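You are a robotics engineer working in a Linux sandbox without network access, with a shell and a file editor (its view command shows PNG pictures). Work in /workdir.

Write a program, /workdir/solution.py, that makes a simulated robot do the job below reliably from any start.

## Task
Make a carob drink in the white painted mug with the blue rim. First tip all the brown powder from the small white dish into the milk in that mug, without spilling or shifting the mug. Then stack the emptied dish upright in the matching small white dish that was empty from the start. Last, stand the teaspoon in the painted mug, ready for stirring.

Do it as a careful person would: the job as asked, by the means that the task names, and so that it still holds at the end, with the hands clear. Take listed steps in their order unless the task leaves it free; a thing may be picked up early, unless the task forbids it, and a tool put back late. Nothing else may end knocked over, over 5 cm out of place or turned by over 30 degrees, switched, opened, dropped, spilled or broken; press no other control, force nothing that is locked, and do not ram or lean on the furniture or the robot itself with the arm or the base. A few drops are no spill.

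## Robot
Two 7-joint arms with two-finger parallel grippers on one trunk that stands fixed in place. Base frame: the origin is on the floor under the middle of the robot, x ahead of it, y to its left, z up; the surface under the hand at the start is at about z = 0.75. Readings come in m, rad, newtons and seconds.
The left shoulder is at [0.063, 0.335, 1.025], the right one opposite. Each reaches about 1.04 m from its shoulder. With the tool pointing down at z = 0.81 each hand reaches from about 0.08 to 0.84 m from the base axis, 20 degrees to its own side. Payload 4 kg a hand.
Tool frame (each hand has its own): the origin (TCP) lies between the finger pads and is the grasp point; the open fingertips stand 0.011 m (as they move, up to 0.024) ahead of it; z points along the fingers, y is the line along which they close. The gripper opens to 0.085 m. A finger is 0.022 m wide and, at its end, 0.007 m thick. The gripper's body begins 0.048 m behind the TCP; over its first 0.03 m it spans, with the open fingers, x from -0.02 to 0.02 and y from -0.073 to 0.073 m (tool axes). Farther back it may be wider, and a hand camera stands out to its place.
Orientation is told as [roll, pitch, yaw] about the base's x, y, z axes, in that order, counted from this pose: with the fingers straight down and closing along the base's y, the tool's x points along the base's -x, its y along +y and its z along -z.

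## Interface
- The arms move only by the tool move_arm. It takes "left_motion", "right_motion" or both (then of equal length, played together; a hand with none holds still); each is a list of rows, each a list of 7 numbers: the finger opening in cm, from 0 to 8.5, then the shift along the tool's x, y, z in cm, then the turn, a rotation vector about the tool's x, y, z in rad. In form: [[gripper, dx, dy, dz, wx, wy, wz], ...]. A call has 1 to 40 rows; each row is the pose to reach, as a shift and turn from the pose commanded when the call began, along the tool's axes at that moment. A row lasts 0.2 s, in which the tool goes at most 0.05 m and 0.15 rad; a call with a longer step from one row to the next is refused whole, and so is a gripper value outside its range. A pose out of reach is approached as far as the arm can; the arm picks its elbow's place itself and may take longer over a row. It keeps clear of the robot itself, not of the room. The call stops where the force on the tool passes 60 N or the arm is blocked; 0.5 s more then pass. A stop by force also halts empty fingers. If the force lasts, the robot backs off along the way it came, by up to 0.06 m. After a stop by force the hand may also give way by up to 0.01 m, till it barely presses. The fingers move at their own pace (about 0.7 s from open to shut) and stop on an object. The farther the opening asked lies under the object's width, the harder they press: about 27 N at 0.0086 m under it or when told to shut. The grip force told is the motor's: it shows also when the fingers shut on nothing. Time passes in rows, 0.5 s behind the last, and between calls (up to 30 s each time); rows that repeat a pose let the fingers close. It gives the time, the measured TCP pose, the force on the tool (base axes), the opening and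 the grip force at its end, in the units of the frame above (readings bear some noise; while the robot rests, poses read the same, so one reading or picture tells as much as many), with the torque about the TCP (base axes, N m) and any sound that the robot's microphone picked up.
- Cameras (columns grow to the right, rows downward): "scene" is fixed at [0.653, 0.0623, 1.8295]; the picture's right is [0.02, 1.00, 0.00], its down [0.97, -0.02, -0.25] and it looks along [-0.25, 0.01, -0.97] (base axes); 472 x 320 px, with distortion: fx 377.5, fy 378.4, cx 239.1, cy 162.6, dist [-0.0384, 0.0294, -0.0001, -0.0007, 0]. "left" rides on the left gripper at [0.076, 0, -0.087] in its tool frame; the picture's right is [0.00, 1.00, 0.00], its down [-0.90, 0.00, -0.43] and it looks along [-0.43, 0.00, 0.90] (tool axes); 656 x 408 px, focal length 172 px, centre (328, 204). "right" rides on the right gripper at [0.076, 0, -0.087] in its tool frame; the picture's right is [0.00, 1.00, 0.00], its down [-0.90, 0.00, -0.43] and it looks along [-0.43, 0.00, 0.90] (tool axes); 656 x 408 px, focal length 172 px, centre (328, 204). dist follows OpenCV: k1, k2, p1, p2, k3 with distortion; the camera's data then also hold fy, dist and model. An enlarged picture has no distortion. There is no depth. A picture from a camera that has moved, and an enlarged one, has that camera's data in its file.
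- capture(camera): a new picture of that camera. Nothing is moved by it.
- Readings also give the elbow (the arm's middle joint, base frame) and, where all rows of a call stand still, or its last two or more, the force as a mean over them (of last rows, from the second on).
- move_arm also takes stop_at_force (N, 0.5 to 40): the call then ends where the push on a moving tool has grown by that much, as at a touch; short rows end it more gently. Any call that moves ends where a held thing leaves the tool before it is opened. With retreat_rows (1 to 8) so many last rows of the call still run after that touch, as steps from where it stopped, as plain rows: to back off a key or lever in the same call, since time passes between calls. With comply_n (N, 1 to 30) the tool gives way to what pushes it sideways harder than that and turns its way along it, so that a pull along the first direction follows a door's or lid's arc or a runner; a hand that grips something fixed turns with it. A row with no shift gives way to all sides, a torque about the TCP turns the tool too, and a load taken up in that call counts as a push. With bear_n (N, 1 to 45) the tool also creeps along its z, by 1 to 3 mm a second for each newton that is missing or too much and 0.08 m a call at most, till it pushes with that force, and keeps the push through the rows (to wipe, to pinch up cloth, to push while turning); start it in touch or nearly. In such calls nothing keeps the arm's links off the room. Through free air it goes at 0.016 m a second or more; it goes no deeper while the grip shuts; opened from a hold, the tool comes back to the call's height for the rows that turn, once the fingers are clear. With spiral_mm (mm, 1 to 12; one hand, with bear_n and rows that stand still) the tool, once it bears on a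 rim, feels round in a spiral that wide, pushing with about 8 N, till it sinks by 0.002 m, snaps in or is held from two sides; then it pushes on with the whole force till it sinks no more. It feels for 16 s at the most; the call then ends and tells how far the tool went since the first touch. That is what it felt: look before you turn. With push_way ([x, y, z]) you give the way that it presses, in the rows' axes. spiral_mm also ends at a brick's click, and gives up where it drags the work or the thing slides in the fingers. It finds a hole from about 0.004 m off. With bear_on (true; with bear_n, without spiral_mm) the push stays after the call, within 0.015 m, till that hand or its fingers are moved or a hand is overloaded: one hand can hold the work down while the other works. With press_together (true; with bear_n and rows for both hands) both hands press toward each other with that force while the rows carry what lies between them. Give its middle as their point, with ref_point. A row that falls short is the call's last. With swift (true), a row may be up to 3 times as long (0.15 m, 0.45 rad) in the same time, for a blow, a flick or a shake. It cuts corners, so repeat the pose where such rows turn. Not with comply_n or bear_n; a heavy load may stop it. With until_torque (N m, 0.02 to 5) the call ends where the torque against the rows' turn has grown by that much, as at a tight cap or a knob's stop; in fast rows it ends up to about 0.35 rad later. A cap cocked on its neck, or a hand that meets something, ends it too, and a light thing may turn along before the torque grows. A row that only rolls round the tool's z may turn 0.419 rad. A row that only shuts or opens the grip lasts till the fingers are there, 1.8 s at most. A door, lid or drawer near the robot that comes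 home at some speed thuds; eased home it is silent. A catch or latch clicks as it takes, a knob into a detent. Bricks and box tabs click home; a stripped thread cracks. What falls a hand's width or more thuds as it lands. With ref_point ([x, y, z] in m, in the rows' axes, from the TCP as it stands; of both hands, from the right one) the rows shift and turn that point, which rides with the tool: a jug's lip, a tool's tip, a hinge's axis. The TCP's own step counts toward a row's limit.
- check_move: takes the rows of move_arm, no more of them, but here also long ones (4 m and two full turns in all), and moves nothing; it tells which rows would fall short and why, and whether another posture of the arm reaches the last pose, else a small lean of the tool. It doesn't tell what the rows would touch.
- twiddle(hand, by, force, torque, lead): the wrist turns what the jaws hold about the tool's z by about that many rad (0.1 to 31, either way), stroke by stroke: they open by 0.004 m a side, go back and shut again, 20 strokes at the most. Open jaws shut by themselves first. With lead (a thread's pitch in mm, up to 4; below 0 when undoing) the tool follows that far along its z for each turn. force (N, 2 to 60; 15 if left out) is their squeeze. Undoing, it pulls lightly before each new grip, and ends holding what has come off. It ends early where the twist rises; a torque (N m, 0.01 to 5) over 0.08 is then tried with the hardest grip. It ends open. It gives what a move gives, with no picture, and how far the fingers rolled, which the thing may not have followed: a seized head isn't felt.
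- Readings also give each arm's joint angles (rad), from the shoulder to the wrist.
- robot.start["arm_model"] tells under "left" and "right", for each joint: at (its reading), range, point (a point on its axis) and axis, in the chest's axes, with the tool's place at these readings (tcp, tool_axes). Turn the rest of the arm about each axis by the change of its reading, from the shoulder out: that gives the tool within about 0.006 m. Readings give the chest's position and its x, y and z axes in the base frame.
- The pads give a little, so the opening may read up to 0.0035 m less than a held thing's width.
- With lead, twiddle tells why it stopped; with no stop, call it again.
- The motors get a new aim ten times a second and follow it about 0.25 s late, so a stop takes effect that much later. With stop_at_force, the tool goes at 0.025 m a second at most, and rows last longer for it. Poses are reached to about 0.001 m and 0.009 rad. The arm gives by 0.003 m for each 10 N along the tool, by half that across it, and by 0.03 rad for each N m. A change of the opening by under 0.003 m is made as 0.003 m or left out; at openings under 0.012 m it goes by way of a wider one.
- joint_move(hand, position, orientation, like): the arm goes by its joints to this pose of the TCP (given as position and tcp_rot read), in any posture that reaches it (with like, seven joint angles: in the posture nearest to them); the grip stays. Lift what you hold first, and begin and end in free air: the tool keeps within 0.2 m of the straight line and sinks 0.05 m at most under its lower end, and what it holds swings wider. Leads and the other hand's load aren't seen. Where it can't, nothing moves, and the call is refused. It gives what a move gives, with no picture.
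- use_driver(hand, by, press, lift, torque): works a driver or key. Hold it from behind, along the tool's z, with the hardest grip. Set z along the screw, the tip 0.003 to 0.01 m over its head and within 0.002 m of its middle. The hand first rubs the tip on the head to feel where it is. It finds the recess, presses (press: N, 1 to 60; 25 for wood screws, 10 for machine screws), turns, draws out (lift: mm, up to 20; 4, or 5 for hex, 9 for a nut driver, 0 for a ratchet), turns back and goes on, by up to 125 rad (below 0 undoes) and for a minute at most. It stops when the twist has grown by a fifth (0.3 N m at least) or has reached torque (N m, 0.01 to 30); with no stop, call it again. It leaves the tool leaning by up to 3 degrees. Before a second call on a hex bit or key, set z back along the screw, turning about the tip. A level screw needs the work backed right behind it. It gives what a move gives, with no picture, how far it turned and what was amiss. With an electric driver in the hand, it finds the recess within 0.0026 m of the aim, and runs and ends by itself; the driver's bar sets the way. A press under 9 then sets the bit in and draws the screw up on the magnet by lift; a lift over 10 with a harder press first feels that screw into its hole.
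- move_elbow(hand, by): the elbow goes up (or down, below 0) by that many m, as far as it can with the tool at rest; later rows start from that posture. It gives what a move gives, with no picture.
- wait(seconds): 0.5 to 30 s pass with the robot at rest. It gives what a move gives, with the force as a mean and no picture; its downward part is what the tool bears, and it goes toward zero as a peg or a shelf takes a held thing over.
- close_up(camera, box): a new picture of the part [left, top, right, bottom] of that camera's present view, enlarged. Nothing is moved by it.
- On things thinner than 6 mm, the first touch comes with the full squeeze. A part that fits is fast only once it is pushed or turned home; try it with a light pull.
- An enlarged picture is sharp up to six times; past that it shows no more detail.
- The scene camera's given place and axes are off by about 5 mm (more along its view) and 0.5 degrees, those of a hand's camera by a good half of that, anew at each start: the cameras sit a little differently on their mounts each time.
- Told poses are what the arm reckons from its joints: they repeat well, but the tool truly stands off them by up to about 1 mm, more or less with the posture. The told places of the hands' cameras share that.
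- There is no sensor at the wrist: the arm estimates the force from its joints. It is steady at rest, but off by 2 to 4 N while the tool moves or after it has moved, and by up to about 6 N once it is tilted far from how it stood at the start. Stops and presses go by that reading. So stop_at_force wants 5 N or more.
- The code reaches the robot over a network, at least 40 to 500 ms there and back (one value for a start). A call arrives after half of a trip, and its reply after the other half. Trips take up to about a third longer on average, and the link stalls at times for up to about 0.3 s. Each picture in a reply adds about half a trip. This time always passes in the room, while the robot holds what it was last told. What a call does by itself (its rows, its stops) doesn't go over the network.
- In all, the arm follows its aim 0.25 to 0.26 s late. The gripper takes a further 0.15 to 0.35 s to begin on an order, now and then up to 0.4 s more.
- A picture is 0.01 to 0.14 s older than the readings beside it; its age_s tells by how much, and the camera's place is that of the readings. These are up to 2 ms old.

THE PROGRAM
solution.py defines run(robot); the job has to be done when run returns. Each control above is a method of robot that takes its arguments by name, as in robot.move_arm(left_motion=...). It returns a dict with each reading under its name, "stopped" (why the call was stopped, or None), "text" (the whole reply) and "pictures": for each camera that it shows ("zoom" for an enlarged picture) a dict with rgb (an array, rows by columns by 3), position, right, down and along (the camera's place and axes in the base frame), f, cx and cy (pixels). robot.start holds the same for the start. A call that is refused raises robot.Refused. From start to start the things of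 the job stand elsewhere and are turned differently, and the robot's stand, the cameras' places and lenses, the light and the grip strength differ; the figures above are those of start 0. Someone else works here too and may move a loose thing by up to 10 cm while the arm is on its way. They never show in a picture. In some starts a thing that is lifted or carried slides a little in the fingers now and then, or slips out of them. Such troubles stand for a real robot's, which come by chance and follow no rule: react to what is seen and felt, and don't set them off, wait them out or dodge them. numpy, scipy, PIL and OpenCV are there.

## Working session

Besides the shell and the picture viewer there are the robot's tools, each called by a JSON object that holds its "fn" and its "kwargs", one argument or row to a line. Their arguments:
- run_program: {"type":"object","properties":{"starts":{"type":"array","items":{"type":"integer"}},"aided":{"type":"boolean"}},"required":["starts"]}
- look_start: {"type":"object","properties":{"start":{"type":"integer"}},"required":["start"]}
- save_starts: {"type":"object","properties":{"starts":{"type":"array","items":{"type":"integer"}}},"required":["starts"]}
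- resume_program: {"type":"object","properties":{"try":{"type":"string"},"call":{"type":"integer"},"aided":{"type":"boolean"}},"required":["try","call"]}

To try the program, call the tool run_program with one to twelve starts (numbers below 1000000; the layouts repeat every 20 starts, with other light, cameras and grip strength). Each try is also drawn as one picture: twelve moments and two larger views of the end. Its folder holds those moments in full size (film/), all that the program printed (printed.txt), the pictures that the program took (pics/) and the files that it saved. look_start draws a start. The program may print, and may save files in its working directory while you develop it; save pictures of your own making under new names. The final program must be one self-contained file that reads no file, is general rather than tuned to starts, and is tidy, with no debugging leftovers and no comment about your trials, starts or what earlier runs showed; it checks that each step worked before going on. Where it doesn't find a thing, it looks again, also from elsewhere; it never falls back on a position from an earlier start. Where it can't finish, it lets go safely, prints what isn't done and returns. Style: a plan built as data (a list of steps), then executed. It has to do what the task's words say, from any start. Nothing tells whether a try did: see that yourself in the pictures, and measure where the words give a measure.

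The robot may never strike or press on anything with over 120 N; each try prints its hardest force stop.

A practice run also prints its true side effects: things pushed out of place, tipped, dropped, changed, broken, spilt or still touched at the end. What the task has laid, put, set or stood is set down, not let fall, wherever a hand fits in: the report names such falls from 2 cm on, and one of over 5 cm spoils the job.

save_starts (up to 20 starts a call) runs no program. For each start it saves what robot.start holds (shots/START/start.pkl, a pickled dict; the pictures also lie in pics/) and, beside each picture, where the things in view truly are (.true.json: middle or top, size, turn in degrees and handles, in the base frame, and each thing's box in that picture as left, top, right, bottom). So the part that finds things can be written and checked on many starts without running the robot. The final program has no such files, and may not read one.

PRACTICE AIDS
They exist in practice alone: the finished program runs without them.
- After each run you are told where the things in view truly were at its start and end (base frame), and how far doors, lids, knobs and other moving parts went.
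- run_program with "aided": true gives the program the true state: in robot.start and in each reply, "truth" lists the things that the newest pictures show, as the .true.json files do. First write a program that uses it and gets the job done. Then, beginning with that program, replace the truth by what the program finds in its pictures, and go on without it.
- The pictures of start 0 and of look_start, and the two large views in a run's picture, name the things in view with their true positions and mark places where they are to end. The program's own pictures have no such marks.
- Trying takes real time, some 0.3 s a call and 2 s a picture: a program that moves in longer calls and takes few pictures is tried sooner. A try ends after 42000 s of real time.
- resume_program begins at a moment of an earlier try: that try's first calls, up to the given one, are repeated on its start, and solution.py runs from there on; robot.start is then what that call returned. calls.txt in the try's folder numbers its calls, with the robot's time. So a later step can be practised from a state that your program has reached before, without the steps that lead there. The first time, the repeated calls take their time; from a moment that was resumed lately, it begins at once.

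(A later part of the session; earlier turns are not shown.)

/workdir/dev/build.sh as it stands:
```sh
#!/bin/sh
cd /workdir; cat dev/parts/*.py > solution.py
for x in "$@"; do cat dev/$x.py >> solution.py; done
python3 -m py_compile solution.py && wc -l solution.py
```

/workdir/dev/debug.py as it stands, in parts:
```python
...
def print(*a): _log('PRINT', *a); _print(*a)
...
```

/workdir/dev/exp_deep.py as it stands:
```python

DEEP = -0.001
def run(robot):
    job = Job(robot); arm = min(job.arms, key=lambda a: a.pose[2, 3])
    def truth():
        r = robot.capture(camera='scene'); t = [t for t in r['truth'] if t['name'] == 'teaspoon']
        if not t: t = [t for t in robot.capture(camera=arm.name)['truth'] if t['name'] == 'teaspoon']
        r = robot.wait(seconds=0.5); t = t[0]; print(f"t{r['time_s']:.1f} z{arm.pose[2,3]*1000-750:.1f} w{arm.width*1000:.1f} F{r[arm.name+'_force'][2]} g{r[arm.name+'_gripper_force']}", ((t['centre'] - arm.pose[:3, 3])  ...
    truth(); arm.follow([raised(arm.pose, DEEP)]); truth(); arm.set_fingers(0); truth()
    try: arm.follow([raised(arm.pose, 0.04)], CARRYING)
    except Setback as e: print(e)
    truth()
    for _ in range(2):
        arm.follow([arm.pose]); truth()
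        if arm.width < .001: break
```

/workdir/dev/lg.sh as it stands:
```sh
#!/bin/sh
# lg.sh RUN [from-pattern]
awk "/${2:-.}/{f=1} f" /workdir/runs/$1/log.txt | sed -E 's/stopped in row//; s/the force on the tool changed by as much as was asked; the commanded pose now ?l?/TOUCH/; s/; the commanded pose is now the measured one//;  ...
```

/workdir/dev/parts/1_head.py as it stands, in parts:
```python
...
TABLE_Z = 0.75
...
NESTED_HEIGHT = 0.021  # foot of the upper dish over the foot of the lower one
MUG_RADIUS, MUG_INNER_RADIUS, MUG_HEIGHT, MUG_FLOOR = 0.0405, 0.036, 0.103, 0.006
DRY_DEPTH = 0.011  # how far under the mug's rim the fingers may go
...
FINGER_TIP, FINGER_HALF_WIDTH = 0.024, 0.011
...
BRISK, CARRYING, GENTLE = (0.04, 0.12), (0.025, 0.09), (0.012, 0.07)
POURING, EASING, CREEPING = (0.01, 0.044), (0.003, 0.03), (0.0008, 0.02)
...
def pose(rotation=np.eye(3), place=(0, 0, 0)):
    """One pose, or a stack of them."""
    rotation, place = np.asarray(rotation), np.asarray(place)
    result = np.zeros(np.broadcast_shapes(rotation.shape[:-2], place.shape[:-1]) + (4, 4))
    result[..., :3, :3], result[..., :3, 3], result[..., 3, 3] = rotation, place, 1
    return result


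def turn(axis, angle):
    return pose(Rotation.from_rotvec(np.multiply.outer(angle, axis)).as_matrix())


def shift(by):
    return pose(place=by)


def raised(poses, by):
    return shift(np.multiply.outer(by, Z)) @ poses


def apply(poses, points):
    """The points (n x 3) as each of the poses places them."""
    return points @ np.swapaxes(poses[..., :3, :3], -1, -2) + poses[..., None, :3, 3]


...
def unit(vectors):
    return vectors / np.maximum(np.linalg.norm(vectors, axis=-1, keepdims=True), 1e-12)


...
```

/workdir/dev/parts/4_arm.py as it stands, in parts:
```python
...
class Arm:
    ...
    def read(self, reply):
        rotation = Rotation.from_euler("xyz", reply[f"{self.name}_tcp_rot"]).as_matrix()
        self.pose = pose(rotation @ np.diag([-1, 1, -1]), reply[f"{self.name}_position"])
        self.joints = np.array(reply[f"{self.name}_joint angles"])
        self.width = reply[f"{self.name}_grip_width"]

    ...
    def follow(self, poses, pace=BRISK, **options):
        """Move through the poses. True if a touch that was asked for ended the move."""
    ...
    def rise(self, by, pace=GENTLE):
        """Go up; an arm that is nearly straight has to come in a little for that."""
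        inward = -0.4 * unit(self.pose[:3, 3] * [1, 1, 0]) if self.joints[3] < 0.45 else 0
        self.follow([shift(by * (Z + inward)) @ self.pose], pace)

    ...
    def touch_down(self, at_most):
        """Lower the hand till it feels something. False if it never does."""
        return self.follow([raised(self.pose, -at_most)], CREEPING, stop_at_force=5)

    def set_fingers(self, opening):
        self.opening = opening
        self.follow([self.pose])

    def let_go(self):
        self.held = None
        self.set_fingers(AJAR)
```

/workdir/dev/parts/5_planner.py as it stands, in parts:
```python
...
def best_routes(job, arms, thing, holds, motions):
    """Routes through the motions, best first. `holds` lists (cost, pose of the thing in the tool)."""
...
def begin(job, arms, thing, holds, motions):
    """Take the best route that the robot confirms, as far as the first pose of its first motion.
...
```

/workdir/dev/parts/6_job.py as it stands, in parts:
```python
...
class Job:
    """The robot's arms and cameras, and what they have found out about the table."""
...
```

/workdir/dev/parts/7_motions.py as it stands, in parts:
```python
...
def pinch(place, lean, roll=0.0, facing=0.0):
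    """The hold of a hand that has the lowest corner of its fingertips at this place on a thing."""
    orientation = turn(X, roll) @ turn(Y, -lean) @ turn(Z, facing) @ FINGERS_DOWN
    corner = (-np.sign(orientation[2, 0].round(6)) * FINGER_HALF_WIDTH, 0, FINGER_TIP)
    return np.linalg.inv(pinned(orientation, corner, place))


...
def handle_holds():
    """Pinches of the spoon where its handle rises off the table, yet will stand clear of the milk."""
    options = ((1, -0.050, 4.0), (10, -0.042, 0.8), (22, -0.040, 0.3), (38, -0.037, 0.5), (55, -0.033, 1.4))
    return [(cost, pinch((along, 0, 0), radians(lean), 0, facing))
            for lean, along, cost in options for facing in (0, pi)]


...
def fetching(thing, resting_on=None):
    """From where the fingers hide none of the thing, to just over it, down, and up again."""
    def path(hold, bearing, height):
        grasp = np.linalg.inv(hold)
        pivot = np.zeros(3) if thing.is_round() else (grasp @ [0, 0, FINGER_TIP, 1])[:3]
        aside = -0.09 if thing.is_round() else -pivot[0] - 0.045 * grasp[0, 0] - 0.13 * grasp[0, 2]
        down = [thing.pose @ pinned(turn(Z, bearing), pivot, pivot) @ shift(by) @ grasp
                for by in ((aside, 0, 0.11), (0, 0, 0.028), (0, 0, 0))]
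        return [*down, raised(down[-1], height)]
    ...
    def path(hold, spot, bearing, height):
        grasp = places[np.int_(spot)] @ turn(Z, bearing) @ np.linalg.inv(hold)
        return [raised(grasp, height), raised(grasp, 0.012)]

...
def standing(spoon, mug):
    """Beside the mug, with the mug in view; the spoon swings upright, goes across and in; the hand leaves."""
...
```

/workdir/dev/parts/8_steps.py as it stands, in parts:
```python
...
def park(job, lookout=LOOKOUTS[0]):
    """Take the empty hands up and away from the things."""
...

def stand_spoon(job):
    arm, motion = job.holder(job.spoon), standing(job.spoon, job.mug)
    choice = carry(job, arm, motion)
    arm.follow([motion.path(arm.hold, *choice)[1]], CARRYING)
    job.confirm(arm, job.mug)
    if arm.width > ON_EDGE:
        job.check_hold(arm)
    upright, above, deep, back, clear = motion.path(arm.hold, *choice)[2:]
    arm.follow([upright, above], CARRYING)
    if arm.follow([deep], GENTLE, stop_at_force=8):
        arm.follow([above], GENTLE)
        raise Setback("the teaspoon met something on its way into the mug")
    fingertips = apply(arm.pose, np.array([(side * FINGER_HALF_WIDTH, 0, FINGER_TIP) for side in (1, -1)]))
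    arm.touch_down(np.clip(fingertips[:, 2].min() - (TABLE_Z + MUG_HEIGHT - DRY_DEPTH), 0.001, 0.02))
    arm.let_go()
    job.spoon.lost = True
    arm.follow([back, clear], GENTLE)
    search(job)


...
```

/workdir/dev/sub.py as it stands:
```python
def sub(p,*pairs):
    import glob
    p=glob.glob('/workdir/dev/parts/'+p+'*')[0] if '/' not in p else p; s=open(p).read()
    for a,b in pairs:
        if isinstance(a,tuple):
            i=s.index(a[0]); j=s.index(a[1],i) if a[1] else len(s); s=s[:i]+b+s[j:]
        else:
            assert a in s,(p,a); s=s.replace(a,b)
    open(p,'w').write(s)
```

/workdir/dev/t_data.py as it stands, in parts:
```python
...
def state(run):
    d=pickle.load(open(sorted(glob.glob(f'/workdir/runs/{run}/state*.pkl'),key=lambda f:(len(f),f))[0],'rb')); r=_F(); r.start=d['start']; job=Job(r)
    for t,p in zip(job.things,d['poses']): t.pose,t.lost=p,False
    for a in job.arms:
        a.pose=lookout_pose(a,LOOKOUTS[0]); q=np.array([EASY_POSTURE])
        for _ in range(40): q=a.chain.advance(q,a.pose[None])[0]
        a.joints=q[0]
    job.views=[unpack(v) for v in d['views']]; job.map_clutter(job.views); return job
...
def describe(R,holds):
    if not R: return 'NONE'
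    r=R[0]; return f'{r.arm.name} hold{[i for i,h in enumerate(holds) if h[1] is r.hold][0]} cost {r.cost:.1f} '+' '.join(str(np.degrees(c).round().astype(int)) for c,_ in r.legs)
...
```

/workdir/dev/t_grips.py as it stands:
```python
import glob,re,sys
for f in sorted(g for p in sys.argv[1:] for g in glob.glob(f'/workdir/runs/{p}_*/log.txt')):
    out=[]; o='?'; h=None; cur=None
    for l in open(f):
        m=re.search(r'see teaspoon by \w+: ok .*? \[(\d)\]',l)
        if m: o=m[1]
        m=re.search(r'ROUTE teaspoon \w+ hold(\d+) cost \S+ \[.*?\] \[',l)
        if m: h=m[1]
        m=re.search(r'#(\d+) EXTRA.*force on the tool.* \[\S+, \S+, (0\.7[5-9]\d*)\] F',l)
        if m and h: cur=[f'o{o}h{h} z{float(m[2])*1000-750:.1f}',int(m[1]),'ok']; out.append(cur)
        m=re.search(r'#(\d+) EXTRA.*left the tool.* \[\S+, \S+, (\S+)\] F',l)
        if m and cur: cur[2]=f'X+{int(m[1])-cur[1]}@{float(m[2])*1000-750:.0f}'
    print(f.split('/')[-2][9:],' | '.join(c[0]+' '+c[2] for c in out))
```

```bash
cd /workdir; python3 dev/t_grips.py 031; grep -h powder_left runs/031_*/log.txt | tr '\n' ' '; echo; for s in 100 104 105 106 103; do echo $s; dev/lg.sh 031_start$s | grep -v CHECK | sed -n '/ROUTE teaspoon/,$p' | grep "hold 0\|EXTRA" | cut -c1-150; done
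```

```text
100 o2h4 z26.6 ok
103 o0h4 z26.5 ok
104 o0h5 z26.0 X+3@65 | o3h5 z26.2 X+9@234 | o0h7 z26.1 ok
105 o0h7 z25.8 ok
106 o0h6 z26.0 ok
95 o2h2 z25.3 ok
 117.1 #42 powder_left 0.0mm2  121.0 #42 powder_left 0.0mm2  120.7 #42 powder_left 0.0mm2  109.4 #42 powder_left 0.0mm2  113.8 #42 powder_left 0.0mm2  115.7 #42 powder_left 0.0mm2 
100
 192.4 #84 EXTRA 14 (left): TOUCH [0.5049, -0.1278, 0.7766] F [-1.3, 0.0, 2.9] w 0.0218
104
 173.2 #69 EXTRA 17 (left): TOUCH [0.5493, -0.2445, 0.776] F [-2.5, 0.9, 1.7] w 0.022
 176.8 #72 EXTRA 2 (left): the held thing left the tool [0.55, -0.2451, 0.8153] F [-1.9, 2.0, -0.8] w 0.0
 215.0 #89 EXTRA 18 (left): TOUCH [0.5478, -0.2406, 0.7762] F [-0.9, 1.6, 2.5] w 0.022
 224.9 #97 hold 0.80/0.51 (far 0.83) w=0.0084 d=[-0.1 0.5 1.3] r=[0.3 1.4 1.2] err [-0.6 -2.1 -0.9] tilt 1.4/17
 230.3 #98 EXTRA heard: thud 17 (left): the held thing left the tool; the commanded pose is now the measure [0.571, 0.0412, 0.9838] F [-0.2, 2.4, 2.2]
 261.1 #114 EXTRA 15 (right): TOUCH [0.6086, -0.1297, 0.7761] F [-0.6, 2.0, 1.4] w 0.022
 273.1 #122 hold 0.74/0.50 (far 0.76) w=0.0084 d=[ 2.3 1.3 -1.1] r=[-0.5 0.4 -0.5] err [-0.3 2.1 1.7] tilt 0.6/5
105
 196.1 #84 EXTRA 18 (left): TOUCH [0.5917, -0.2529, 0.7758] F [-0.2, 0.4, 2.8] w 0.022
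 204.8 #92 hold 0.82/0.51 (far 0.82) w=0.0084 d=[-0.1 0.4 1. ] r=[-0.1 0.7 -0.3] err [-2.2 -2.4 -0.4] tilt 0.7/1
 219.0 #95 EXTRA 14 (left): TOUCH [0.4119, -0.0218, 0.8732] F [2.3, 0.4, 1.9] w 0.0084
106
 156.9 #69 EXTRA 13 (right): TOUCH [0.417, -0.1893, 0.776] F [2.0, 0.8, -1.2] w 0.0216
 164.1 #77 hold 0.86/0.82 (far 0.87) w=0.0084 d=[0.5 1.2 0.2] r=[-0.5 0.2 -0.5] err [-0.2 1.2 0.4] tilt 0.8/0
103
 168.2 #69 EXTRA 15 (right): TOUCH [0.6302, -0.286, 0.7765] F [2.3, -1.0, -1.1] w 0.022
 178.1 #77 hold 0.90/0.83 (far 0.92) w=0.0084 d=[ 0.5 -0.5 0.7] r=[-0.2 -0.4 1.1] err [-1.1 -0.4 -0.1] tilt 0.5/1
```

```bash
cd /workdir && python3 - <<'EOF'
s=open('dev/exp_deep.py').read()
s=s[:s.index("    truth(); arm.follow")]+'''    arm.follow([raised(arm.pose, DEEP)]); arm.set_fingers(0); truth()
    for d in [.004*Z, .036*Z, .1*Y, -.1*Y, .1*Y, -.1*Y]:
        try: arm.follow([shift(d) @ arm.pose], CARRYING)
        except Setback as e: print(e)
        truth()
        if arm.width < .001: break
'''
open('dev/exp_deep.py','w').write(s.replace('DEEP = -0.001','DEEP = -0.0008'))
EOF
dev/build.sh exp_deep
```

```text
1415 solution.py
```

{"fn": "resume_program", "kwargs": {
  "try": "031_start104",
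  "call": 69,
  "aided": true
}}

```text
start 104: the program ran to its end; ended at 183 s after 13 calls; force stops 0; side effects: none; picture: runs/032_start104/film.png
truly, at the start (base frame, m): small dish middle [0.637, 0.214, 0.763], turned 110.0 degrees; painted mug middle [0.525, 0.053, 0.801], turned -83.0 degrees; small dish middle [0.813, 0.105, 0.763], turned -113.0 degrees; teaspoon middle [0.59, -0.258, 0.757], turned -19.0 degrees
truly, at the end (base frame, m): small dish middle [0.808, 0.109, 0.785], turned 104.0 degrees; painted mug middle [0.525, 0.053, 0.801], turned -83.0 degrees; small dish middle [0.807, 0.108, 0.763], turned -114.0 degrees; teaspoon middle [0.586, -0.259, 0.757], turned -18.0 degrees; coaster middle [0.749, -0.385, 0.753], turned -78.0 degrees
truly, parts that move: kitchen scale tare button slides from 0 (shut) to 2 (open) mm: -0 at the start, -0 to -0 on the way, -0 at the end
t177.8 z26.3 w8.7 F3.4 g25.4 [ 40.7 -13.3 -19.3] 0 -19.0
t180.1 z29.1 w8.7 F0.4 g24.8 [ 40.9 -13.7 -19.1] 0 -19.0
t182.8 z65.6 w0.0 F0.5 g20.0 [ 35.6 -14.6 -58.6] 18 -18.0
```

```bash
cd /workdir && python3 - <<'EOF'
s=open('dev/exp_deep.py').read()
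s=s.replace("    arm.follow([raised(arm.pose, DEEP)]); arm.set","    P = shift(.02*np.array([.9455,-.3256,0])) @ arm.pose; arm.follow([raised(arm.pose,.003), raised(P,.003), raised(P, DEEP)], EASING); arm.set")
open('dev/exp_deep.py','w').write(s)
EOF
dev/build.sh exp_deep
```

```text
1415 solution.py
```

{"fn": "resume_program", "kwargs": {
  "try": "031_start104",
  "call": 69,
  "aided": true
}}

```text
start 104: the program ran to its end; ended at 199 s after 25 calls; force stops 0; side effects: teaspoon is still touched; picture: runs/033_start104/film.png
truly, at the start (base frame, m): small dish middle [0.637, 0.214, 0.763], turned 110.0 degrees; painted mug middle [0.525, 0.053, 0.801], turned -83.0 degrees; small dish middle [0.813, 0.105, 0.763], turned -113.0 degrees; teaspoon middle [0.59, -0.258, 0.757], turned -19.0 degrees
truly, at the end (base frame, m): small dish middle [0.808, 0.109, 0.785], turned 104.0 degrees; painted mug middle [0.525, 0.053, 0.801], turned -83.0 degrees; small dish middle [0.807, 0.108, 0.763], turned -114.0 degrees; teaspoon middle [0.591, -0.258, 0.796], turned -20.0 degrees; coaster middle [0.749, -0.385, 0.753], turned -78.0 degrees; napkin middle [0.861, -0.577, 0.752], its own corners [[0.789, -0.491, 0.751], [0.786, -0.503, 0.752], [0.794, -0.5, 0.753], [0.796, -0.5, 0.755]], 27% lying open
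t180.4 z26.4 w7.7 F5.0 g25.4 [ 21.8  -7.6 -19.4] 0 -20.0
t183.4 z30.0 w7.7 F0.1 g24.7 [ 22.   -7.6 -19. ] 0 -20.0
t186.8 z64.8 w7.7 F-0.1 g24.5 [ 22.1  -7.1 -18.8] 0 -20.0
t189.8 z64.6 w7.7 F0.3 g25.6 [ 22.1  -6.1 -19.6] 0 -20.0
t192.9 z64.8 w7.7 F0.7 g24.9 [ 22.2  -6.7 -18.8] 0 -20.0
t195.8 z65.2 w7.7 F2.1 g24.0 [ 21.8  -7.5 -20.2] 0 -20.0
t198.9 z64.4 w7.7 F1.7 g25.1 [ 22.2  -6.8 -18.4] 0 -20.0
```

```bash
cd /workdir; cat > dev/exp_grip2.py <<'EOF'

OPTS = [(22, -50), (22, -40), (22, -33), (22, -26), (10, -40), (10, -33), (38, -37), (38, -28)]
def run(robot):
    job = Job(robot); park(job); rng = np.random.default_rng(1); res = defaultdict(list)
    def truth():
        r = robot.wait(seconds=0.5); return [t for t in r['truth'] if t['name'] == 'teaspoon'][0]
    def upd():
        t = truth(); job.spoon.pose = shift([*t['centre'][:2], .75]) @ turn(Z, radians(t['yaw'])); return t
    robot.capture(camera='scene'); upd(); job.spoon.lost = False; home = job.spoon.pose[:3, 3].copy()
    t = [t for t in robot.start['truth'] if t['name'] == 'painted mug'][0]
    job.mug.pose = shift([*t['centre'][:2], .75]) @ turn(Z, radians(t['yaw'])) @ shift(-.0185 * X); job.mug.lost = False
    away = unit(home - job.mug.pose[:3, 3]); arms = job.arms
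    for rep in range(4):
      for lean, gx in OPTS:
        holds = [(0, pinch((gx / 1000, 0, 0), radians(lean), 0, a)) for a in (0, pi)]
        m = fetching(job.spoon); upd()
        try: arm, hold, ch = begin(job, arms, job.spoon, holds, [m])
        except Setback: res[lean, gx].append('n'); continue
        arms = [arm]
        for _ in range(2):
            arm.follow([m.path(hold, *ch)[1]]); t = upd()
        job.spoon.pose = job.spoon.pose @ shift(rng.normal() * .001 * Y)
        arm.follow([m.path(hold, *ch)[1], raised(m.path(hold, *ch)[2], .005)], GENTLE); arm.touch_down(.014); arm.follow([raised(arm.pose, -.0008)]); arm.set_fingers(0)
        P0 = arm.pose; tag = 'F' if t['tilt'] > 90 else 'r' if t['tilt'] > 6 else ''; k = 0
        for M in [shift(.04 * Z), shift(.03 * Z + .05 * away), shift(.02 * Z), shift(.03 * Z + .05 * away), shift(.02 * Z)]:
            if arm.width < .001: break
            k += 1
            try: arm.follow([M @ P0], CARRYING)
            except Setback: pass
        res[lean, gx].append(tag + (f'X{k}' if arm.width < .001 else f'{arm.width*1000:.0f}'))
        P0 = shift(home - job.spoon.pose[:3, 3]) @ P0
        if arm.width > .001: arm.follow([raised(P0, .02), raised(P0, .0005 if arm.width > .0045 else .008)], GENTLE)
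        arm.let_go(); arm.rise(.06, BRISK)
    print('g', robot.start['right_gripper_force'], '; '.join(f"{k}: {' '.join(v)}" for k, v in res.items()))
EOF
dev/build.sh exp_grip2
```

```text
1435 solution.py
```

{"fn": "run_program", "kwargs": {
  "starts": [104,84,103,106],
  "aided": true
}}

```text
start 104: the program ran to its end; ended at 745 s after 579 calls; force stops 0; side effects: none; picture: runs/034_start104/film.png
truly, at the start (base frame, m): small dish middle [0.637, 0.214, 0.763], turned 110.0 degrees; painted mug middle [0.525, 0.053, 0.801], turned -83.0 degrees; small dish middle [0.813, 0.105, 0.763], turned -113.0 degrees; teaspoon middle [0.59, -0.258, 0.757], turned -19.0 degrees
truly, at the end (base frame, m): small dish middle [0.637, 0.214, 0.763], turned 110.0 degrees; painted mug middle [0.525, 0.053, 0.801], turned -83.0 degrees; small dish middle [0.813, 0.105, 0.763], turned -113.0 degrees; teaspoon middle [0.59, -0.257, 0.758], turned -15.0 degrees; coaster middle [0.749, -0.385, 0.753], turned -78.0 degrees
g 0.0 (22, -50): X3 r2 rX2 r2; (22, -40): r8 r8 r8 r8; (22, -33): r8 r8 r8 8; (22, -26): rX4 rX4 rX2 8; (10, -40): 8 rX4 r8 X2; (10, -33): rX1 rX4 r8 r8; (38, -37): r8 r8 r8 rX1; (38, -28): r8 rX4 r8 F8

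start 84: the program ran to its end; ended at 148 s after 105 calls; force stops 0; side effects: none; picture: runs/034_start84/film.png
truly, at the start (base frame, m): small dish middle [0.637, 0.214, 0.763], turned 110.0 degrees; painted mug middle [0.525, 0.053, 0.801], turned -83.0 degrees; small dish middle [0.813, 0.105, 0.763], turned -113.0 degrees; teaspoon middle [0.59, -0.258, 0.757], turned -19.0 degrees
truly, at the end (base frame, m): small dish middle [0.637, 0.214, 0.763], turned 110.0 degrees; painted mug middle [0.525, 0.053, 0.801], turned -83.0 degrees; small dish middle [0.813, 0.105, 0.763], turned -113.0 degrees; teaspoon middle [0.585, -0.249, 0.757], turned 31.0 degrees; coaster middle [0.749, -0.385, 0.753], turned -78.0 degrees
g 0.0 (22, -50): r2 n n n; (22, -40): r8 n n n; (22, -33): rX1 n n n; (22, -26): r3 n n n; (10, -40): n n n n; (10, -33): n n n n; (38, -37): n n n n; (38, -28): n n n n

start 103: the program ran to its end; ended at 753 s after 576 calls; force stops 0; side effects: none; picture: runs/034_start103/film.png
truly, at the start (base frame, m): small dish middle [0.742, 0.132, 0.763], turned -61.0 degrees; painted mug middle [0.476, -0.185, 0.801], turned 22.0 degrees; small dish middle [0.514, 0.324, 0.763], turned -38.0 degrees; teaspoon middle [0.668, -0.275, 0.757], turned 16.0 degrees
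truly, at the end (base frame, m): small dish middle [0.742, 0.132, 0.763], turned -61.0 degrees; painted mug middle [0.475, -0.185, 0.801], turned 22.0 degrees; small dish middle [0.514, 0.324, 0.763], turned -38.0 degrees; teaspoon middle [0.669, -0.275, 0.757], turned -15.0 degrees; coaster middle [0.635, -0.385, 0.753], turned -78.0 degrees; napkin middle [0.811, -0.577, 0.752], its own corners [[0.739, -0.491, 0.751], [0.736, -0.503, 0.752], [0.744, -0.5, 0.753], [0.746, -0.5, 0.755]], 27% lying open; kitchen scale tare button middle [0.612, 0.44, 0.769], slid to -0.0 (shut 0.0, open 0.002)
truly, parts that move: kitchen scale tare button slides from 0 (shut) to 2 (open) mm: -0 at the start, -0 to -0 on the way, -0 at the end
g 0.0 (22, -50): 9 X1 X2 X1; (22, -40): 8 r3 r8 r8; (22, -33): 8 r8 8 r8; (22, -26): X1 r8 8 r8; (10, -40): 8 r8 8 8; (10, -33): X1 r8 8 8; (38, -37): r8 rX3 X0 8; (38, -28): 8 8 X1 8

start 106: the program ran to its end; ended at 730 s after 595 calls; force stops 0; side effects: none; picture: runs/034_start106/film.png
truly, at the start (base frame, m): small dish middle [0.602, 0.283, 0.763], turned 81.0 degrees; painted mug middle [0.539, -0.063, 0.801], turned 79.0 degrees; small dish middle [0.725, 0.109, 0.763], turned -63.0 degrees; teaspoon middle [0.414, -0.146, 0.757], turned 92.0 degrees
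truly, at the end (base frame, m): small dish middle [0.602, 0.283, 0.763], turned 81.0 degrees; painted mug middle [0.539, -0.063, 0.801], turned 79.0 degrees; small dish middle [0.725, 0.109, 0.763], turned -63.0 degrees; teaspoon middle [0.414, -0.146, 0.757], turned 115.0 degrees; coaster middle [0.695, -0.322, 0.753], turned -78.0 degrees; kitchen scale tare button middle [0.672, 0.503, 0.769], slid to -0.0 (shut 0.0, open 0.002)
truly, parts that move: kitchen scale tare button slides from 0 (shut) to 2 (open) mm: -0 at the start, -0 to -0 on the way, -0 at the end
g 0.1 (22, -50): 9 X1 r3 r3; (22, -40): 8 8 8 8; (22, -33): 8 8 8 8; (22, -26): 7 8 8 8; (10, -40): 8 8 X1 8; (10, -33): r8 X1 r8 X2; (38, -37): r8 r8 r8 8; (38, -28): 8 r8 r3 8
```

```bash
cd /workdir; python3 - <<'EOF'
s=open('dev/exp_grip2.py').read()
s=s.replace(s[s.index('OPTS ='):s.index('def run')],"OPTS = [(22, -40, 0), (10, -35, 0), (10, -35, 6), (10, -12, 0), (38, -37, 0), (38, -37, 6)]\n")
s=s.replace("for lean, gx in OPTS","for lean, gx, op in OPTS").replace("res[lean, gx]","res[lean, gx, op]").replace("range(4)","range(8)").replace("set_fingers(0)","set_fingers(op / 1000)")
s=s.replace("""        res[lean, gx, op].append(tag + (f'X{k}' if arm.width < .001 else f'{arm.width*1000:.0f}'))
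        P0 = shift(home - job.spoon.pose[:3, 3]) @ P0
        if arm.width > .001:""","""            t = truth(); dz = (t['centre'][2] - .757 - (arm.pose[2, 3] - P0[2, 3])) * 1000
            if t['centre'][2] < .762: break
        lost = arm.width < .001 or t['centre'][2] < .762
        res[lean, gx, op].append(tag + (f'X{k}' if lost else f'{arm.width*1000:.0f}' + (f'({dz:.0f})' if abs(dz) > 1.5 else '')))
        P0 = HOME @ np.linalg.inv(m.path(hold, *ch)[2] @ hold) @ P0
        if not lost:""").replace("home = job.spoon.pose[:3, 3].copy()","home = job.spoon.pose[:3, 3].copy(); HOME = job.spoon.pose.copy()")
open('dev/exp_grip2.py','w').write(s)
EOF
dev/build.sh exp_grip2
```

```text
1438 solution.py
```

{"fn": "run_program", "kwargs": {
  "starts": [104,103,101,102],
  "aided": true
}}

```text
start 104: the program crashed; ended at 990 s after 760 calls; force stops 0; side effects: none; picture: runs/035_start104/film.png
truly, at the start (base frame, m): small dish middle [0.637, 0.214, 0.763], turned 110.0 degrees; painted mug middle [0.525, 0.053, 0.801], turned -83.0 degrees; small dish middle [0.813, 0.105, 0.763], turned -113.0 degrees; teaspoon middle [0.59, -0.258, 0.757], turned -19.0 degrees
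truly, at the end (base frame, m): small dish middle [0.637, 0.214, 0.763], turned 110.0 degrees; painted mug middle [0.525, 0.053, 0.801], turned -83.0 degrees; small dish middle [0.813, 0.105, 0.763], turned -113.0 degrees; teaspoon middle [0.586, -0.297, 0.757], turned -29.0 degrees; coaster middle [0.749, -0.385, 0.753], turned -78.0 degrees; napkin middle [0.861, -0.577, 0.752], its own corners [[0.789, -0.491, 0.751], [0.786, -0.503, 0.752], [0.794, -0.5, 0.753], [0.796, -0.5, 0.755]], 27% lying open
Traceback (most recent call last):
  File "solution.py", line 1436, in run
    if not lost: arm.follow([raised(P0, .02), raised(P0, .0005 if arm.width > .0045 else .008)], GENTLE)
                 ~~~~~~~~~~^^^^^^^^^^^^^^^^^^^^^^^^^^^^^^^^^^^^^^^^^^^^^^^^^^^^^^^^^^^^^^^^^^^^^^^^^^^^^
  File "solution.py", line 651, in follow
    raise Setback(f"the {self.name} hand stopped {distance:.3f} m and {angle:.2f} rad short")
<run_path>.Setback: the right hand stopped 0.018 m and 0.01 rad short

start 103: the program ran to its end; ended at 1452 s after 1113 calls; force stops 0; side effects: none; picture: runs/035_start103/film.png
truly, at the start (base frame, m): small dish middle [0.742, 0.132, 0.763], turned -61.0 degrees; painted mug middle [0.476, -0.185, 0.801], turned 22.0 degrees; small dish middle [0.514, 0.324, 0.763], turned -38.0 degrees; teaspoon middle [0.668, -0.275, 0.757], turned 16.0 degrees
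truly, at the end (base frame, m): small dish middle [0.742, 0.132, 0.763], turned -61.0 degrees; painted mug middle [0.476, -0.185, 0.801], turned 22.0 degrees; small dish middle [0.514, 0.324, 0.763], turned -38.0 degrees; teaspoon middle [0.668, -0.275, 0.757], turned 16.0 degrees; coaster middle [0.635, -0.385, 0.753], turned -78.0 degrees; napkin middle [0.811, -0.577, 0.752], its own corners [[0.739, -0.491, 0.751], [0.736, -0.503, 0.752], [0.744, -0.5, 0.753], [0.746, -0.5, 0.755]], 27% lying open; kitchen scale tare button middle [0.612, 0.44, 0.769], slid to -0.0 (shut 0.0, open 0.002)
truly, parts that move: kitchen scale tare button slides from 0 (shut) to 2 (open) mm: -0 at the start, -0 to -0 on the way, -0 at the end
g 0.0 (22, -40, 0): 8 rX5 r3 8 r2(-5) 8(-4) r8 r8; (10, -35, 0): r8 r8 r8 8 rX1 8 rX2 r8; (10, -35, 6): r8 r8 r3 8 7(-3) 8 r8 r8; (10, -12, 0): r6 r7 r6 X3 6 7 rX1 r6; (38, -37, 0): r8 r8 8(-2) r8 8 r8 r8 8; (38, -37, 6): r8 r8 8(-2) r8 8 rX1 rX3 8

start 101: the program ran to its end; ended at 1373 s after 1158 calls; force stops 0; side effects: none; picture: runs/035_start101/film.png
truly, at the start (base frame, m): small dish middle [0.621, 0.168, 0.763], turned 136.0 degrees; painted mug middle [0.578, 0.0, 0.801], turned -28.0 degrees; small dish middle [0.777, 0.199, 0.763], turned 44.0 degrees; teaspoon middle [0.595, -0.201, 0.757], turned 100.0 degrees; coaster middle [0.543, -0.335, 0.753], turned -78.0 degrees; lid middle [0.683, 0.325, 0.849], turned -75.0 degrees
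truly, at the end (base frame, m): small dish middle [0.621, 0.168, 0.763], turned 136.0 degrees; painted mug middle [0.578, 0.0, 0.801], turned -28.0 degrees; small dish middle [0.777, 0.199, 0.763], turned 44.0 degrees; teaspoon middle [0.595, -0.201, 0.757], turned 102.0 degrees; coaster middle [0.543, -0.335, 0.753], turned -78.0 degrees; napkin middle [0.761, -0.527, 0.752], its own corners [[0.689, -0.441, 0.751], [0.686, -0.453, 0.752], [0.694, -0.45, 0.753], [0.696, -0.45, 0.755]], 27% lying open; kitchen scale tare button middle [0.52, 0.49, 0.769], slid to -0.0 (shut 0.0, open 0.002); lid middle [0.683, 0.325, 0.849], turned -75.0 degrees; kitchen scale middle [0.603, 0.55, 0.759], turned -87.0 degrees; carob jar middle [0.683, 0.325, 0.801], turned -75.0 degrees; lid middle [0.928, 0.065, 0.844], turned -80.0 degrees
truly, parts that move: kitchen scale tare button slides from 0 (shut) to 2 (open) mm: -0 at the start, -0 to -0 on the way, -0 at the end
g 0.1 (22, -40, 0): 8 8 r8 8 8 8 8 r8; (10, -35, 0): 8 8 r8 8 8 8 8 r8; (10, -35, 6): 8 r8 r8 8 8 8 8 r8; (10, -12, 0): r6 r7 r7 7 6 r7 r7 r6; (38, -37, 0): 8 r8 8 8 8 8 r8 r8; (38, -37, 6): 8 r8 8 8 8 8 r8 r8

start 102: the program ran to its end; ended at 1693 s after 1157 calls; force stops 0; side effects: none; picture: runs/035_start102/film.png
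truly, at the start (base frame, m): small dish middle [0.721, 0.309, 0.763], turned -148.0 degrees; painted mug middle [0.592, 0.079, 0.801], turned -23.0 degrees; small dish middle [0.878, 0.157, 0.763], turned -43.0 degrees; teaspoon middle [0.59, -0.236, 0.757], turned 121.0 degrees
truly, at the end (base frame, m): small dish middle [0.721, 0.309, 0.763], turned -148.0 degrees; painted mug middle [0.592, 0.079, 0.801], turned -23.0 degrees; small dish middle [0.878, 0.157, 0.763], turned -43.0 degrees; teaspoon middle [0.59, -0.235, 0.758], turned 121.0 degrees; coaster middle [0.703, -0.385, 0.753], turned -78.0 degrees; napkin middle [0.811, -0.577, 0.752], its own corners [[0.739, -0.491, 0.751], [0.736, -0.503, 0.752], [0.744, -0.5, 0.753], [0.746, -0.5, 0.755]], 27% lying open; kitchen scale tare button middle [0.68, 0.44, 0.769], slid to -0.0 (shut 0.0, open 0.002)
truly, parts that move: kitchen scale tare button slides from 0 (shut) to 2 (open) mm: -0 at the start, -0 to -0 on the way, -0 at the end
g 0.2 (22, -40, 0): 8 8 8 8 rX5 F8 F8 F8; (10, -35, 0): 8 8 8 8 F8 F8(2) F8 F8(2); (10, -35, 6): r8 8(-8) 8 8 F8 F8 F8 F8(-6); (10, -12, 0): r7 7 7 7 F6 F6 F6 F7; (38, -37, 0): 8 8 8 8 F8 F8 F8 F8; (38, -37, 6): 8(-9) 8 8(-9) r8(-2) F8(-8) F8(-7) F8(-7) F8
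```

```bash
cd /workdir; python3 - <<'EOF'
exec(open('dev/sub.py').read())
sub('7_',("(1, -0.050, 4.0)","(1, -0.043, 1.4)"))
sub('8_',("""    fingertips = apply(arm.pose, np.array([(side * FINGER_HALF_WIDTH, 0, FINGER_TIP) for side in (1, -1)]))
    arm.touch_down(np.clip(fingertips[:, 2].min() - (TABLE_Z + MUG_HEIGHT - DRY_DEPTH), 0.001, 0.02))
""","""    arm.touch_down(np.clip(room_over_mug(arm), 0.001, 0.02))
"""),("def stand_spoon(job):",'''def room_over_mug(arm):
    """How far the hand may sink with its fingertips out of the milk and its knuckles off the rim."""
    tips, knuckles = (apply(arm.pose, np.array([(x, 0, z), (-x, 0, z)]))[:, 2].min() - TABLE_Z - MUG_HEIGHT
                      for x, z in ((FINGER_HALF_WIDTH, FINGER_TIP), (0.017, -0.02)))
    return min(tips + DRY_DEPTH, knuckles - 0.004)


def stand_spoon(job):'''))
EOF
cat > dev/t_sp.py <<'EOF'
exec(open('/workdir/dev/t_data.py').read())
runs={}
for f in sorted(glob.glob('/workdir/runs/0[123]*/state*.pkl')): r=f.split('/')[-2]; runs[int(r.split('start')[1])%20]=r
for k in sorted(runs):
    job=state(runs[k]); H=handle_holds(); job.dish.pose=raised(job.spare.pose,NESTED_HEIGHT)
    print(k,describe(best_routes(job,job.arms,job.spoon,H,[fetching(job.spoon),standing(job.spoon,job.mug)]),H)[:24],end=' | ',flush=True)
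EOF
python3 dev/t_sp.py
```

```text
0 left hold4 cost 8.7 [0 2 | 1 right hold4 cost 5.0 [0  | 2 right hold4 cost 5.5 [0  | 3 right hold4 cost 8.6 [0  | 4 left hold5 cost 7.4 [0 2 | 5 left hold5 cost 5.6 [0 2 | 6 right hold4 cost 5.6 [0  | 7 right hold5 cost 7.9 [0  | 8 right hold5 cost 5.1 [0  | 9 left hold4 cost 6.6 [0 2 | 10 NONE | 11 left hold5 cost 7.0 [0 2 | 12 right hold1 cost 13.4 [0 | 15 right hold2 cost 9.0 [0  | 17 right hold1 cost 15.7 [0 | 18 right hold3 cost 11.7 [0 | 19 right hold5 cost 5.8 [0  | 
```

```bash
cd /workdir; dev/build.sh && awk 'length>120{print FILENAME": "FNR": "length}' solution.py; python3 -m pyflakes solution.py 2>&1 | head; python3 - <<'EOF'
import re,ast,collections
s=open('solution.py').read(); t=ast.parse(s)
names=set()
for n in ast.walk(t):
    if isinstance(n,(ast.FunctionDef,ast.ClassDef)): names.add(n.name)
    if isinstance(n,ast.Name) and isinstance(n.ctx,ast.Store): names.add(n.id)
    if isinstance(n,ast.alias): names.add(n.asname or n.name)
    if isinstance(n,ast.arg): names.add(n.arg)
print([n for n in names if len(re.findall(r'\b'+re.escape(n)+r'\b',s))<2])
EOF
dev/build.sh debug
```

```text
1407 solution.py
python3.13: No module named pyflakes
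['run', 'CAMERA_AXES', '__post_init__']
1514 solution.py
```

{"fn": "run_program", "kwargs": {
  "starts": [110,111,112,113,114,115,116,117,118,119]
}}

```text
start 110: the program ran to its end; ended at 244 s after 117 calls; force stops 0; side effects: none; picture: runs/036_start110/film.png
truly, at the start (base frame, m): small dish middle [0.58, -0.037, 0.763], turned 40.0 degrees; painted mug middle [0.748, -0.102, 0.801], turned 169.0 degrees; small dish middle [0.742, 0.165, 0.763], turned 26.0 degrees; teaspoon middle [0.795, -0.218, 0.757], turned 161.0 degrees
truly, at the end (base frame, m): small dish middle [0.737, 0.17, 0.784], turned 30.0 degrees; painted mug middle [0.748, -0.102, 0.801], turned 169.0 degrees; small dish middle [0.737, 0.169, 0.763], turned 28.0 degrees; teaspoon middle [0.773, -0.112, 0.817], turned 132.0 degrees
truly, parts that move: kitchen scale tare button slides from 0 (shut) to 2 (open) mm: -0 at the start, -0 to -0 on the way, -0 at the end; syrup bottle flip lid turns from 0 (shut) to 150 (open) degrees: -0 at the start, -0 to -0 on the way, -0 at the end

start 111: the program ran to its end; ended at 239 s after 105 calls; force stops 0; side effects: none; picture: runs/036_start111/film.png
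truly, at the start (base frame, m): small dish middle [0.428, 0.089, 0.763], turned 152.0 degrees; painted mug middle [0.542, -0.057, 0.801], turned 164.0 degrees; small dish middle [0.784, 0.07, 0.763], turned -33.0 degrees; teaspoon middle [0.354, -0.12, 0.757], turned 37.0 degrees; lid middle [0.704, 0.225, 0.849], turned -75.0 degrees; kitchen scale tare button middle [0.541, 0.391, 0.769], slid to -0.0 (shut 0.0, open 0.002); carob jar middle [0.704, 0.225, 0.801], turned -75.0 degrees
truly, at the end (base frame, m): small dish middle [0.785, 0.064, 0.784], turned -95.0 degrees; painted mug middle [0.542, -0.057, 0.801], turned 164.0 degrees; small dish middle [0.785, 0.064, 0.763], turned -31.0 degrees; teaspoon middle [0.574, -0.07, 0.82], turned 151.0 degrees; kitchen scale tare button middle [0.541, 0.391, 0.769], slid to -0.0 (shut 0.0, open 0.002); coaster middle [0.564, -0.435, 0.753], turned -78.0 degrees; kitchen scale middle [0.624, 0.45, 0.759], turned -87.0 degrees
truly, parts that move: kitchen scale tare button slides from 0 (shut) to 2 (open) mm: -0 at the start, -0 to -0 on the way, -0 at the end; syrup bottle flip lid turns from 0 (shut) to 150 (open) degrees: -0 at the start, -0 to -0 on the way, -0 at the end
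pick up the teaspoon: the teaspoon is no longer where it was

start 112: the program ran to its end; ended at 242 s after 107 calls; force stops 0; side effects: none; picture: runs/036_start112/film.png
truly, at the start (base frame, m): small dish middle [0.663, -0.001, 0.763], turned 107.0 degrees; painted mug middle [0.515, -0.174, 0.801], turned -158.0 degrees; small dish middle [0.597, 0.308, 0.763], turned 93.0 degrees; teaspoon middle [0.693, -0.299, 0.757], turned -180.0 degrees
truly, at the end (base frame, m): small dish middle [0.59, 0.311, 0.784], turned 99.0 degrees; painted mug middle [0.515, -0.174, 0.801], turned -158.0 degrees; small dish middle [0.59, 0.311, 0.763], turned 95.0 degrees; teaspoon middle [0.536, -0.184, 0.821], turned 104.0 degrees; kitchen scale tare button middle [0.567, 0.441, 0.769], slid to -0.0 (shut 0.0, open 0.002); coaster middle [0.59, -0.385, 0.753], turned -78.0 degrees; kitchen scale middle [0.65, 0.5, 0.759], turned -87.0 degrees
truly, parts that move: kitchen scale tare button slides from 0 (shut) to 2 (open) mm: -0 at the start, -0 to -0 on the way, -0 at the end; syrup bottle flip lid turns from 0 (shut) to 150 (open) degrees: -0 at the start, -0 to -0 on the way, -0 at the end
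pick up the teaspoon: the teaspoon is no longer where it was

start 113: the program ran to its end; ended at 241 s after 105 calls; force stops 0; side effects: none; picture: runs/036_start113/film.png
truly, at the start (base frame, m): small dish middle [0.687, 0.103, 0.763], turned 51.0 degrees; painted mug middle [0.528, 0.117, 0.801], turned 66.0 degrees; small dish middle [0.816, 0.172, 0.763], turned -93.0 degrees; teaspoon middle [0.614, -0.25, 0.757], turned 106.0 degrees
truly, at the end (base frame, m): small dish middle [0.81, 0.169, 0.784], turned 40.0 degrees; painted mug middle [0.528, 0.117, 0.801], turned 66.0 degrees; small dish middle [0.81, 0.169, 0.763], turned -95.0 degrees; teaspoon middle [0.533, 0.091, 0.82], turned 148.0 degrees
truly, parts that move: kitchen scale tare button slides from 0 (shut) to 2 (open) mm: -0 at the start, -0 to -0 on the way, -0 at the end
pick up the dish of powder: the powder dish slipped out of the fingers

start 114: the program ran to its end; ended at 315 s after 182 calls; force stops 0; side effects: none; picture: runs/036_start114/film.png
truly, at the start (base frame, m): small dish middle [0.583, 0.188, 0.763], turned 178.0 degrees; painted mug middle [0.548, -0.023, 0.801], turned 106.0 degrees; small dish middle [0.709, 0.325, 0.763], turned 22.0 degrees; teaspoon middle [0.566, -0.384, 0.757], turned 153.0 degrees
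truly, at the end (base frame, m): small dish middle [0.704, 0.322, 0.784], turned -176.0 degrees; painted mug middle [0.548, -0.023, 0.801], turned 106.0 degrees; small dish middle [0.704, 0.322, 0.763], turned 24.0 degrees; teaspoon middle [0.57, -0.462, 0.757], turned 147.0 degrees
truly, parts that move: kitchen scale tare button slides from 0 (shut) to 2 (open) mm: -0 at the start, -0 to -0 on the way, -0 at the end
pick up the teaspoon: the teaspoon is no longer where it was
pick up the teaspoon: no clear way is within reach
pick up the teaspoon: the teaspoon is no longer where it was
pick up the teaspoon: no clear way is within reach
pick up the teaspoon: the teaspoon is no longer where it was
pick up the teaspoon: the teaspoon is no longer where it was
pick up the teaspoon: the teaspoon is no longer where it was
pick up the teaspoon: the teaspoon is no longer where it was
Not done: pick up the teaspoon; stand the teaspoon in the mug

start 115: the program ran to its end; ended at 196 s after 90 calls; force stops 0; side effects: none; picture: runs/036_start115/film.png
truly, at the start (base frame, m): small dish middle [0.676, 0.425, 0.763], turned 0.0 degrees; painted mug middle [0.486, -0.01, 0.801], turned 174.0 degrees; small dish middle [0.935, 0.261, 0.763], turned 57.0 degrees; teaspoon middle [0.685, -0.111, 0.757], turned 37.0 degrees
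truly, at the end (base frame, m): small dish middle [0.936, 0.256, 0.785], turned 69.0 degrees; painted mug middle [0.486, -0.01, 0.801], turned 174.0 degrees; small dish middle [0.936, 0.257, 0.763], turned 57.0 degrees; teaspoon middle [0.515, -0.025, 0.82], turned 133.0 degrees
truly, parts that move: kitchen scale tare button slides from 0 (shut) to 2 (open) mm: -0 at the start, -0 to -0 on the way, -0 at the end; syrup bottle flip lid turns from 0 (shut) to 150 (open) degrees: -0 at the start, -0 to -0 on the way, -0 at the end

start 116: the program ran to its end; ended at 215 s after 90 calls; force stops 0; side effects: none; picture: runs/036_start116/film.png
truly, at the start (base frame, m): small dish middle [0.611, 0.133, 0.763], turned 94.0 degrees; painted mug middle [0.542, -0.008, 0.801], turned -132.0 degrees; small dish middle [0.53, 0.342, 0.763], turned -82.0 degrees; teaspoon middle [0.586, -0.146, 0.757], turned 147.0 degrees
truly, at the end (base frame, m): small dish middle [0.522, 0.343, 0.783], turned 99.0 degrees; painted mug middle [0.542, -0.008, 0.801], turned -132.0 degrees; small dish middle [0.522, 0.343, 0.763], turned -81.0 degrees; teaspoon middle [0.57, 0.0, 0.82], turned 165.0 degrees; kitchen scale tare button middle [0.567, 0.441, 0.769], slid to -0.0 (shut 0.0, open 0.002); coaster middle [0.59, -0.385, 0.753], turned -78.0 degrees; kitchen scale middle [0.65, 0.5, 0.759], turned -87.0 degrees
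truly, parts that move: kitchen scale tare button slides from 0 (shut) to 2 (open) mm: -0 at the start, -0 to -0 on the way, -0 at the end; syrup bottle flip lid turns from 0 (shut) to 150 (open) degrees: -0 at the start, -0 to -0 on the way, -0 at the end

start 117: the program ran to its end; ended at 283 s after 155 calls; force stops 0; side effects: none; picture: runs/036_start117/film.png
truly, at the start (base frame, m): small dish middle [0.683, 0.243, 0.763], turned 73.0 degrees; painted mug middle [0.564, 0.144, 0.801], turned -98.0 degrees; small dish middle [0.697, 0.119, 0.763], turned -108.0 degrees; teaspoon middle [0.718, -0.276, 0.757], turned -145.0 degrees
truly, at the end (base frame, m): small dish middle [0.691, 0.121, 0.785], turned 81.0 degrees; painted mug middle [0.564, 0.144, 0.801], turned -98.0 degrees; small dish middle [0.691, 0.12, 0.763], turned -109.0 degrees; teaspoon middle [0.563, 0.175, 0.818], turned -77.0 degrees; kitchen scale tare button middle [0.644, 0.39, 0.769], slid to -0.0 (shut 0.0, open 0.002)
truly, parts that move: kitchen scale tare button slides from 0 (shut) to 2 (open) mm: -0 at the start, -0 to -0 on the way, -0 at the end
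stand the teaspoon in the mug: the teaspoon slipped out of the fingers
stand the teaspoon in the mug: the teaspoon slipped out of the fingers
stand the teaspoon in the mug: the right hand stopped 0.073 m and 0.00 rad short
stand the teaspoon in the mug: the teaspoon slipped out of the fingers

start 118: the program ran to its end; ended at 304 s after 132 calls; force stops 0; side effects: none; picture: runs/036_start118/film.png
truly, at the start (base frame, m): small dish middle [0.597, 0.036, 0.763], turned -167.0 degrees; painted mug middle [0.676, 0.181, 0.801], turned 105.0 degrees; small dish middle [0.811, 0.202, 0.763], turned 56.0 degrees; teaspoon middle [0.601, -0.159, 0.757], turned -164.0 degrees; lid middle [0.697, 0.325, 0.849], turned -75.0 degrees; coaster middle [0.557, -0.335, 0.753], turned -78.0 degrees
truly, at the end (base frame, m): small dish middle [0.805, 0.208, 0.784], turned 155.0 degrees; painted mug middle [0.676, 0.181, 0.801], turned 105.0 degrees; small dish middle [0.805, 0.208, 0.763], turned 46.0 degrees; teaspoon middle [0.696, 0.158, 0.82], turned 163.0 degrees; kitchen scale tare button middle [0.534, 0.49, 0.769], slid to -0.0 (shut 0.0, open 0.002); coaster middle [0.557, -0.335, 0.753], turned -78.0 degrees; lid middle [0.697, 0.325, 0.849], turned -75.0 degrees; kitchen scale middle [0.617, 0.55, 0.759], turned -87.0 degrees
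truly, parts that move: kitchen scale tare button slides from 0 (shut) to 2 (open) mm: -0 at the start, -0 to -0 on the way, -0 at the end; syrup bottle flip lid turns from 0 (shut) to 150 (open) degrees: -0 at the start, -0 to -0 on the way, -0 at the end
stack the emptied dish in the other one: it has not worked
pick up the teaspoon: the teaspoon is no longer where it was

start 119: the program ran to its end; ended at 273 s after 104 calls; force stops 0; side effects: none; picture: runs/036_start119/film.png
truly, at the start (base frame, m): small dish middle [0.528, 0.349, 0.763], turned 172.0 degrees; painted mug middle [0.66, -0.003, 0.801], turned 125.0 degrees; small dish middle [0.677, 0.141, 0.763], turned -151.0 degrees; teaspoon middle [0.452, -0.39, 0.757], turned -122.0 degrees
truly, at the end (base frame, m): small dish middle [0.677, 0.136, 0.785], turned 43.0 degrees; painted mug middle [0.66, -0.003, 0.801], turned 125.0 degrees; small dish middle [0.677, 0.134, 0.763], turned -150.0 degrees; teaspoon middle [0.682, -0.03, 0.82], turned 136.0 degrees; kitchen scale tare button middle [0.539, 0.44, 0.769], slid to -0.0 (shut 0.0, open 0.002); coaster middle [0.562, -0.385, 0.753], turned -78.0 degrees; kitchen scale middle [0.622, 0.5, 0.759], turned -87.0 degrees; lid middle [0.702, 0.275, 0.849], turned -75.0 degrees
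truly, parts that move: kitchen scale tare button slides from 0 (shut) to 2 (open) mm: -0 at the start, -0 to -0 on the way, -0 at the end
```

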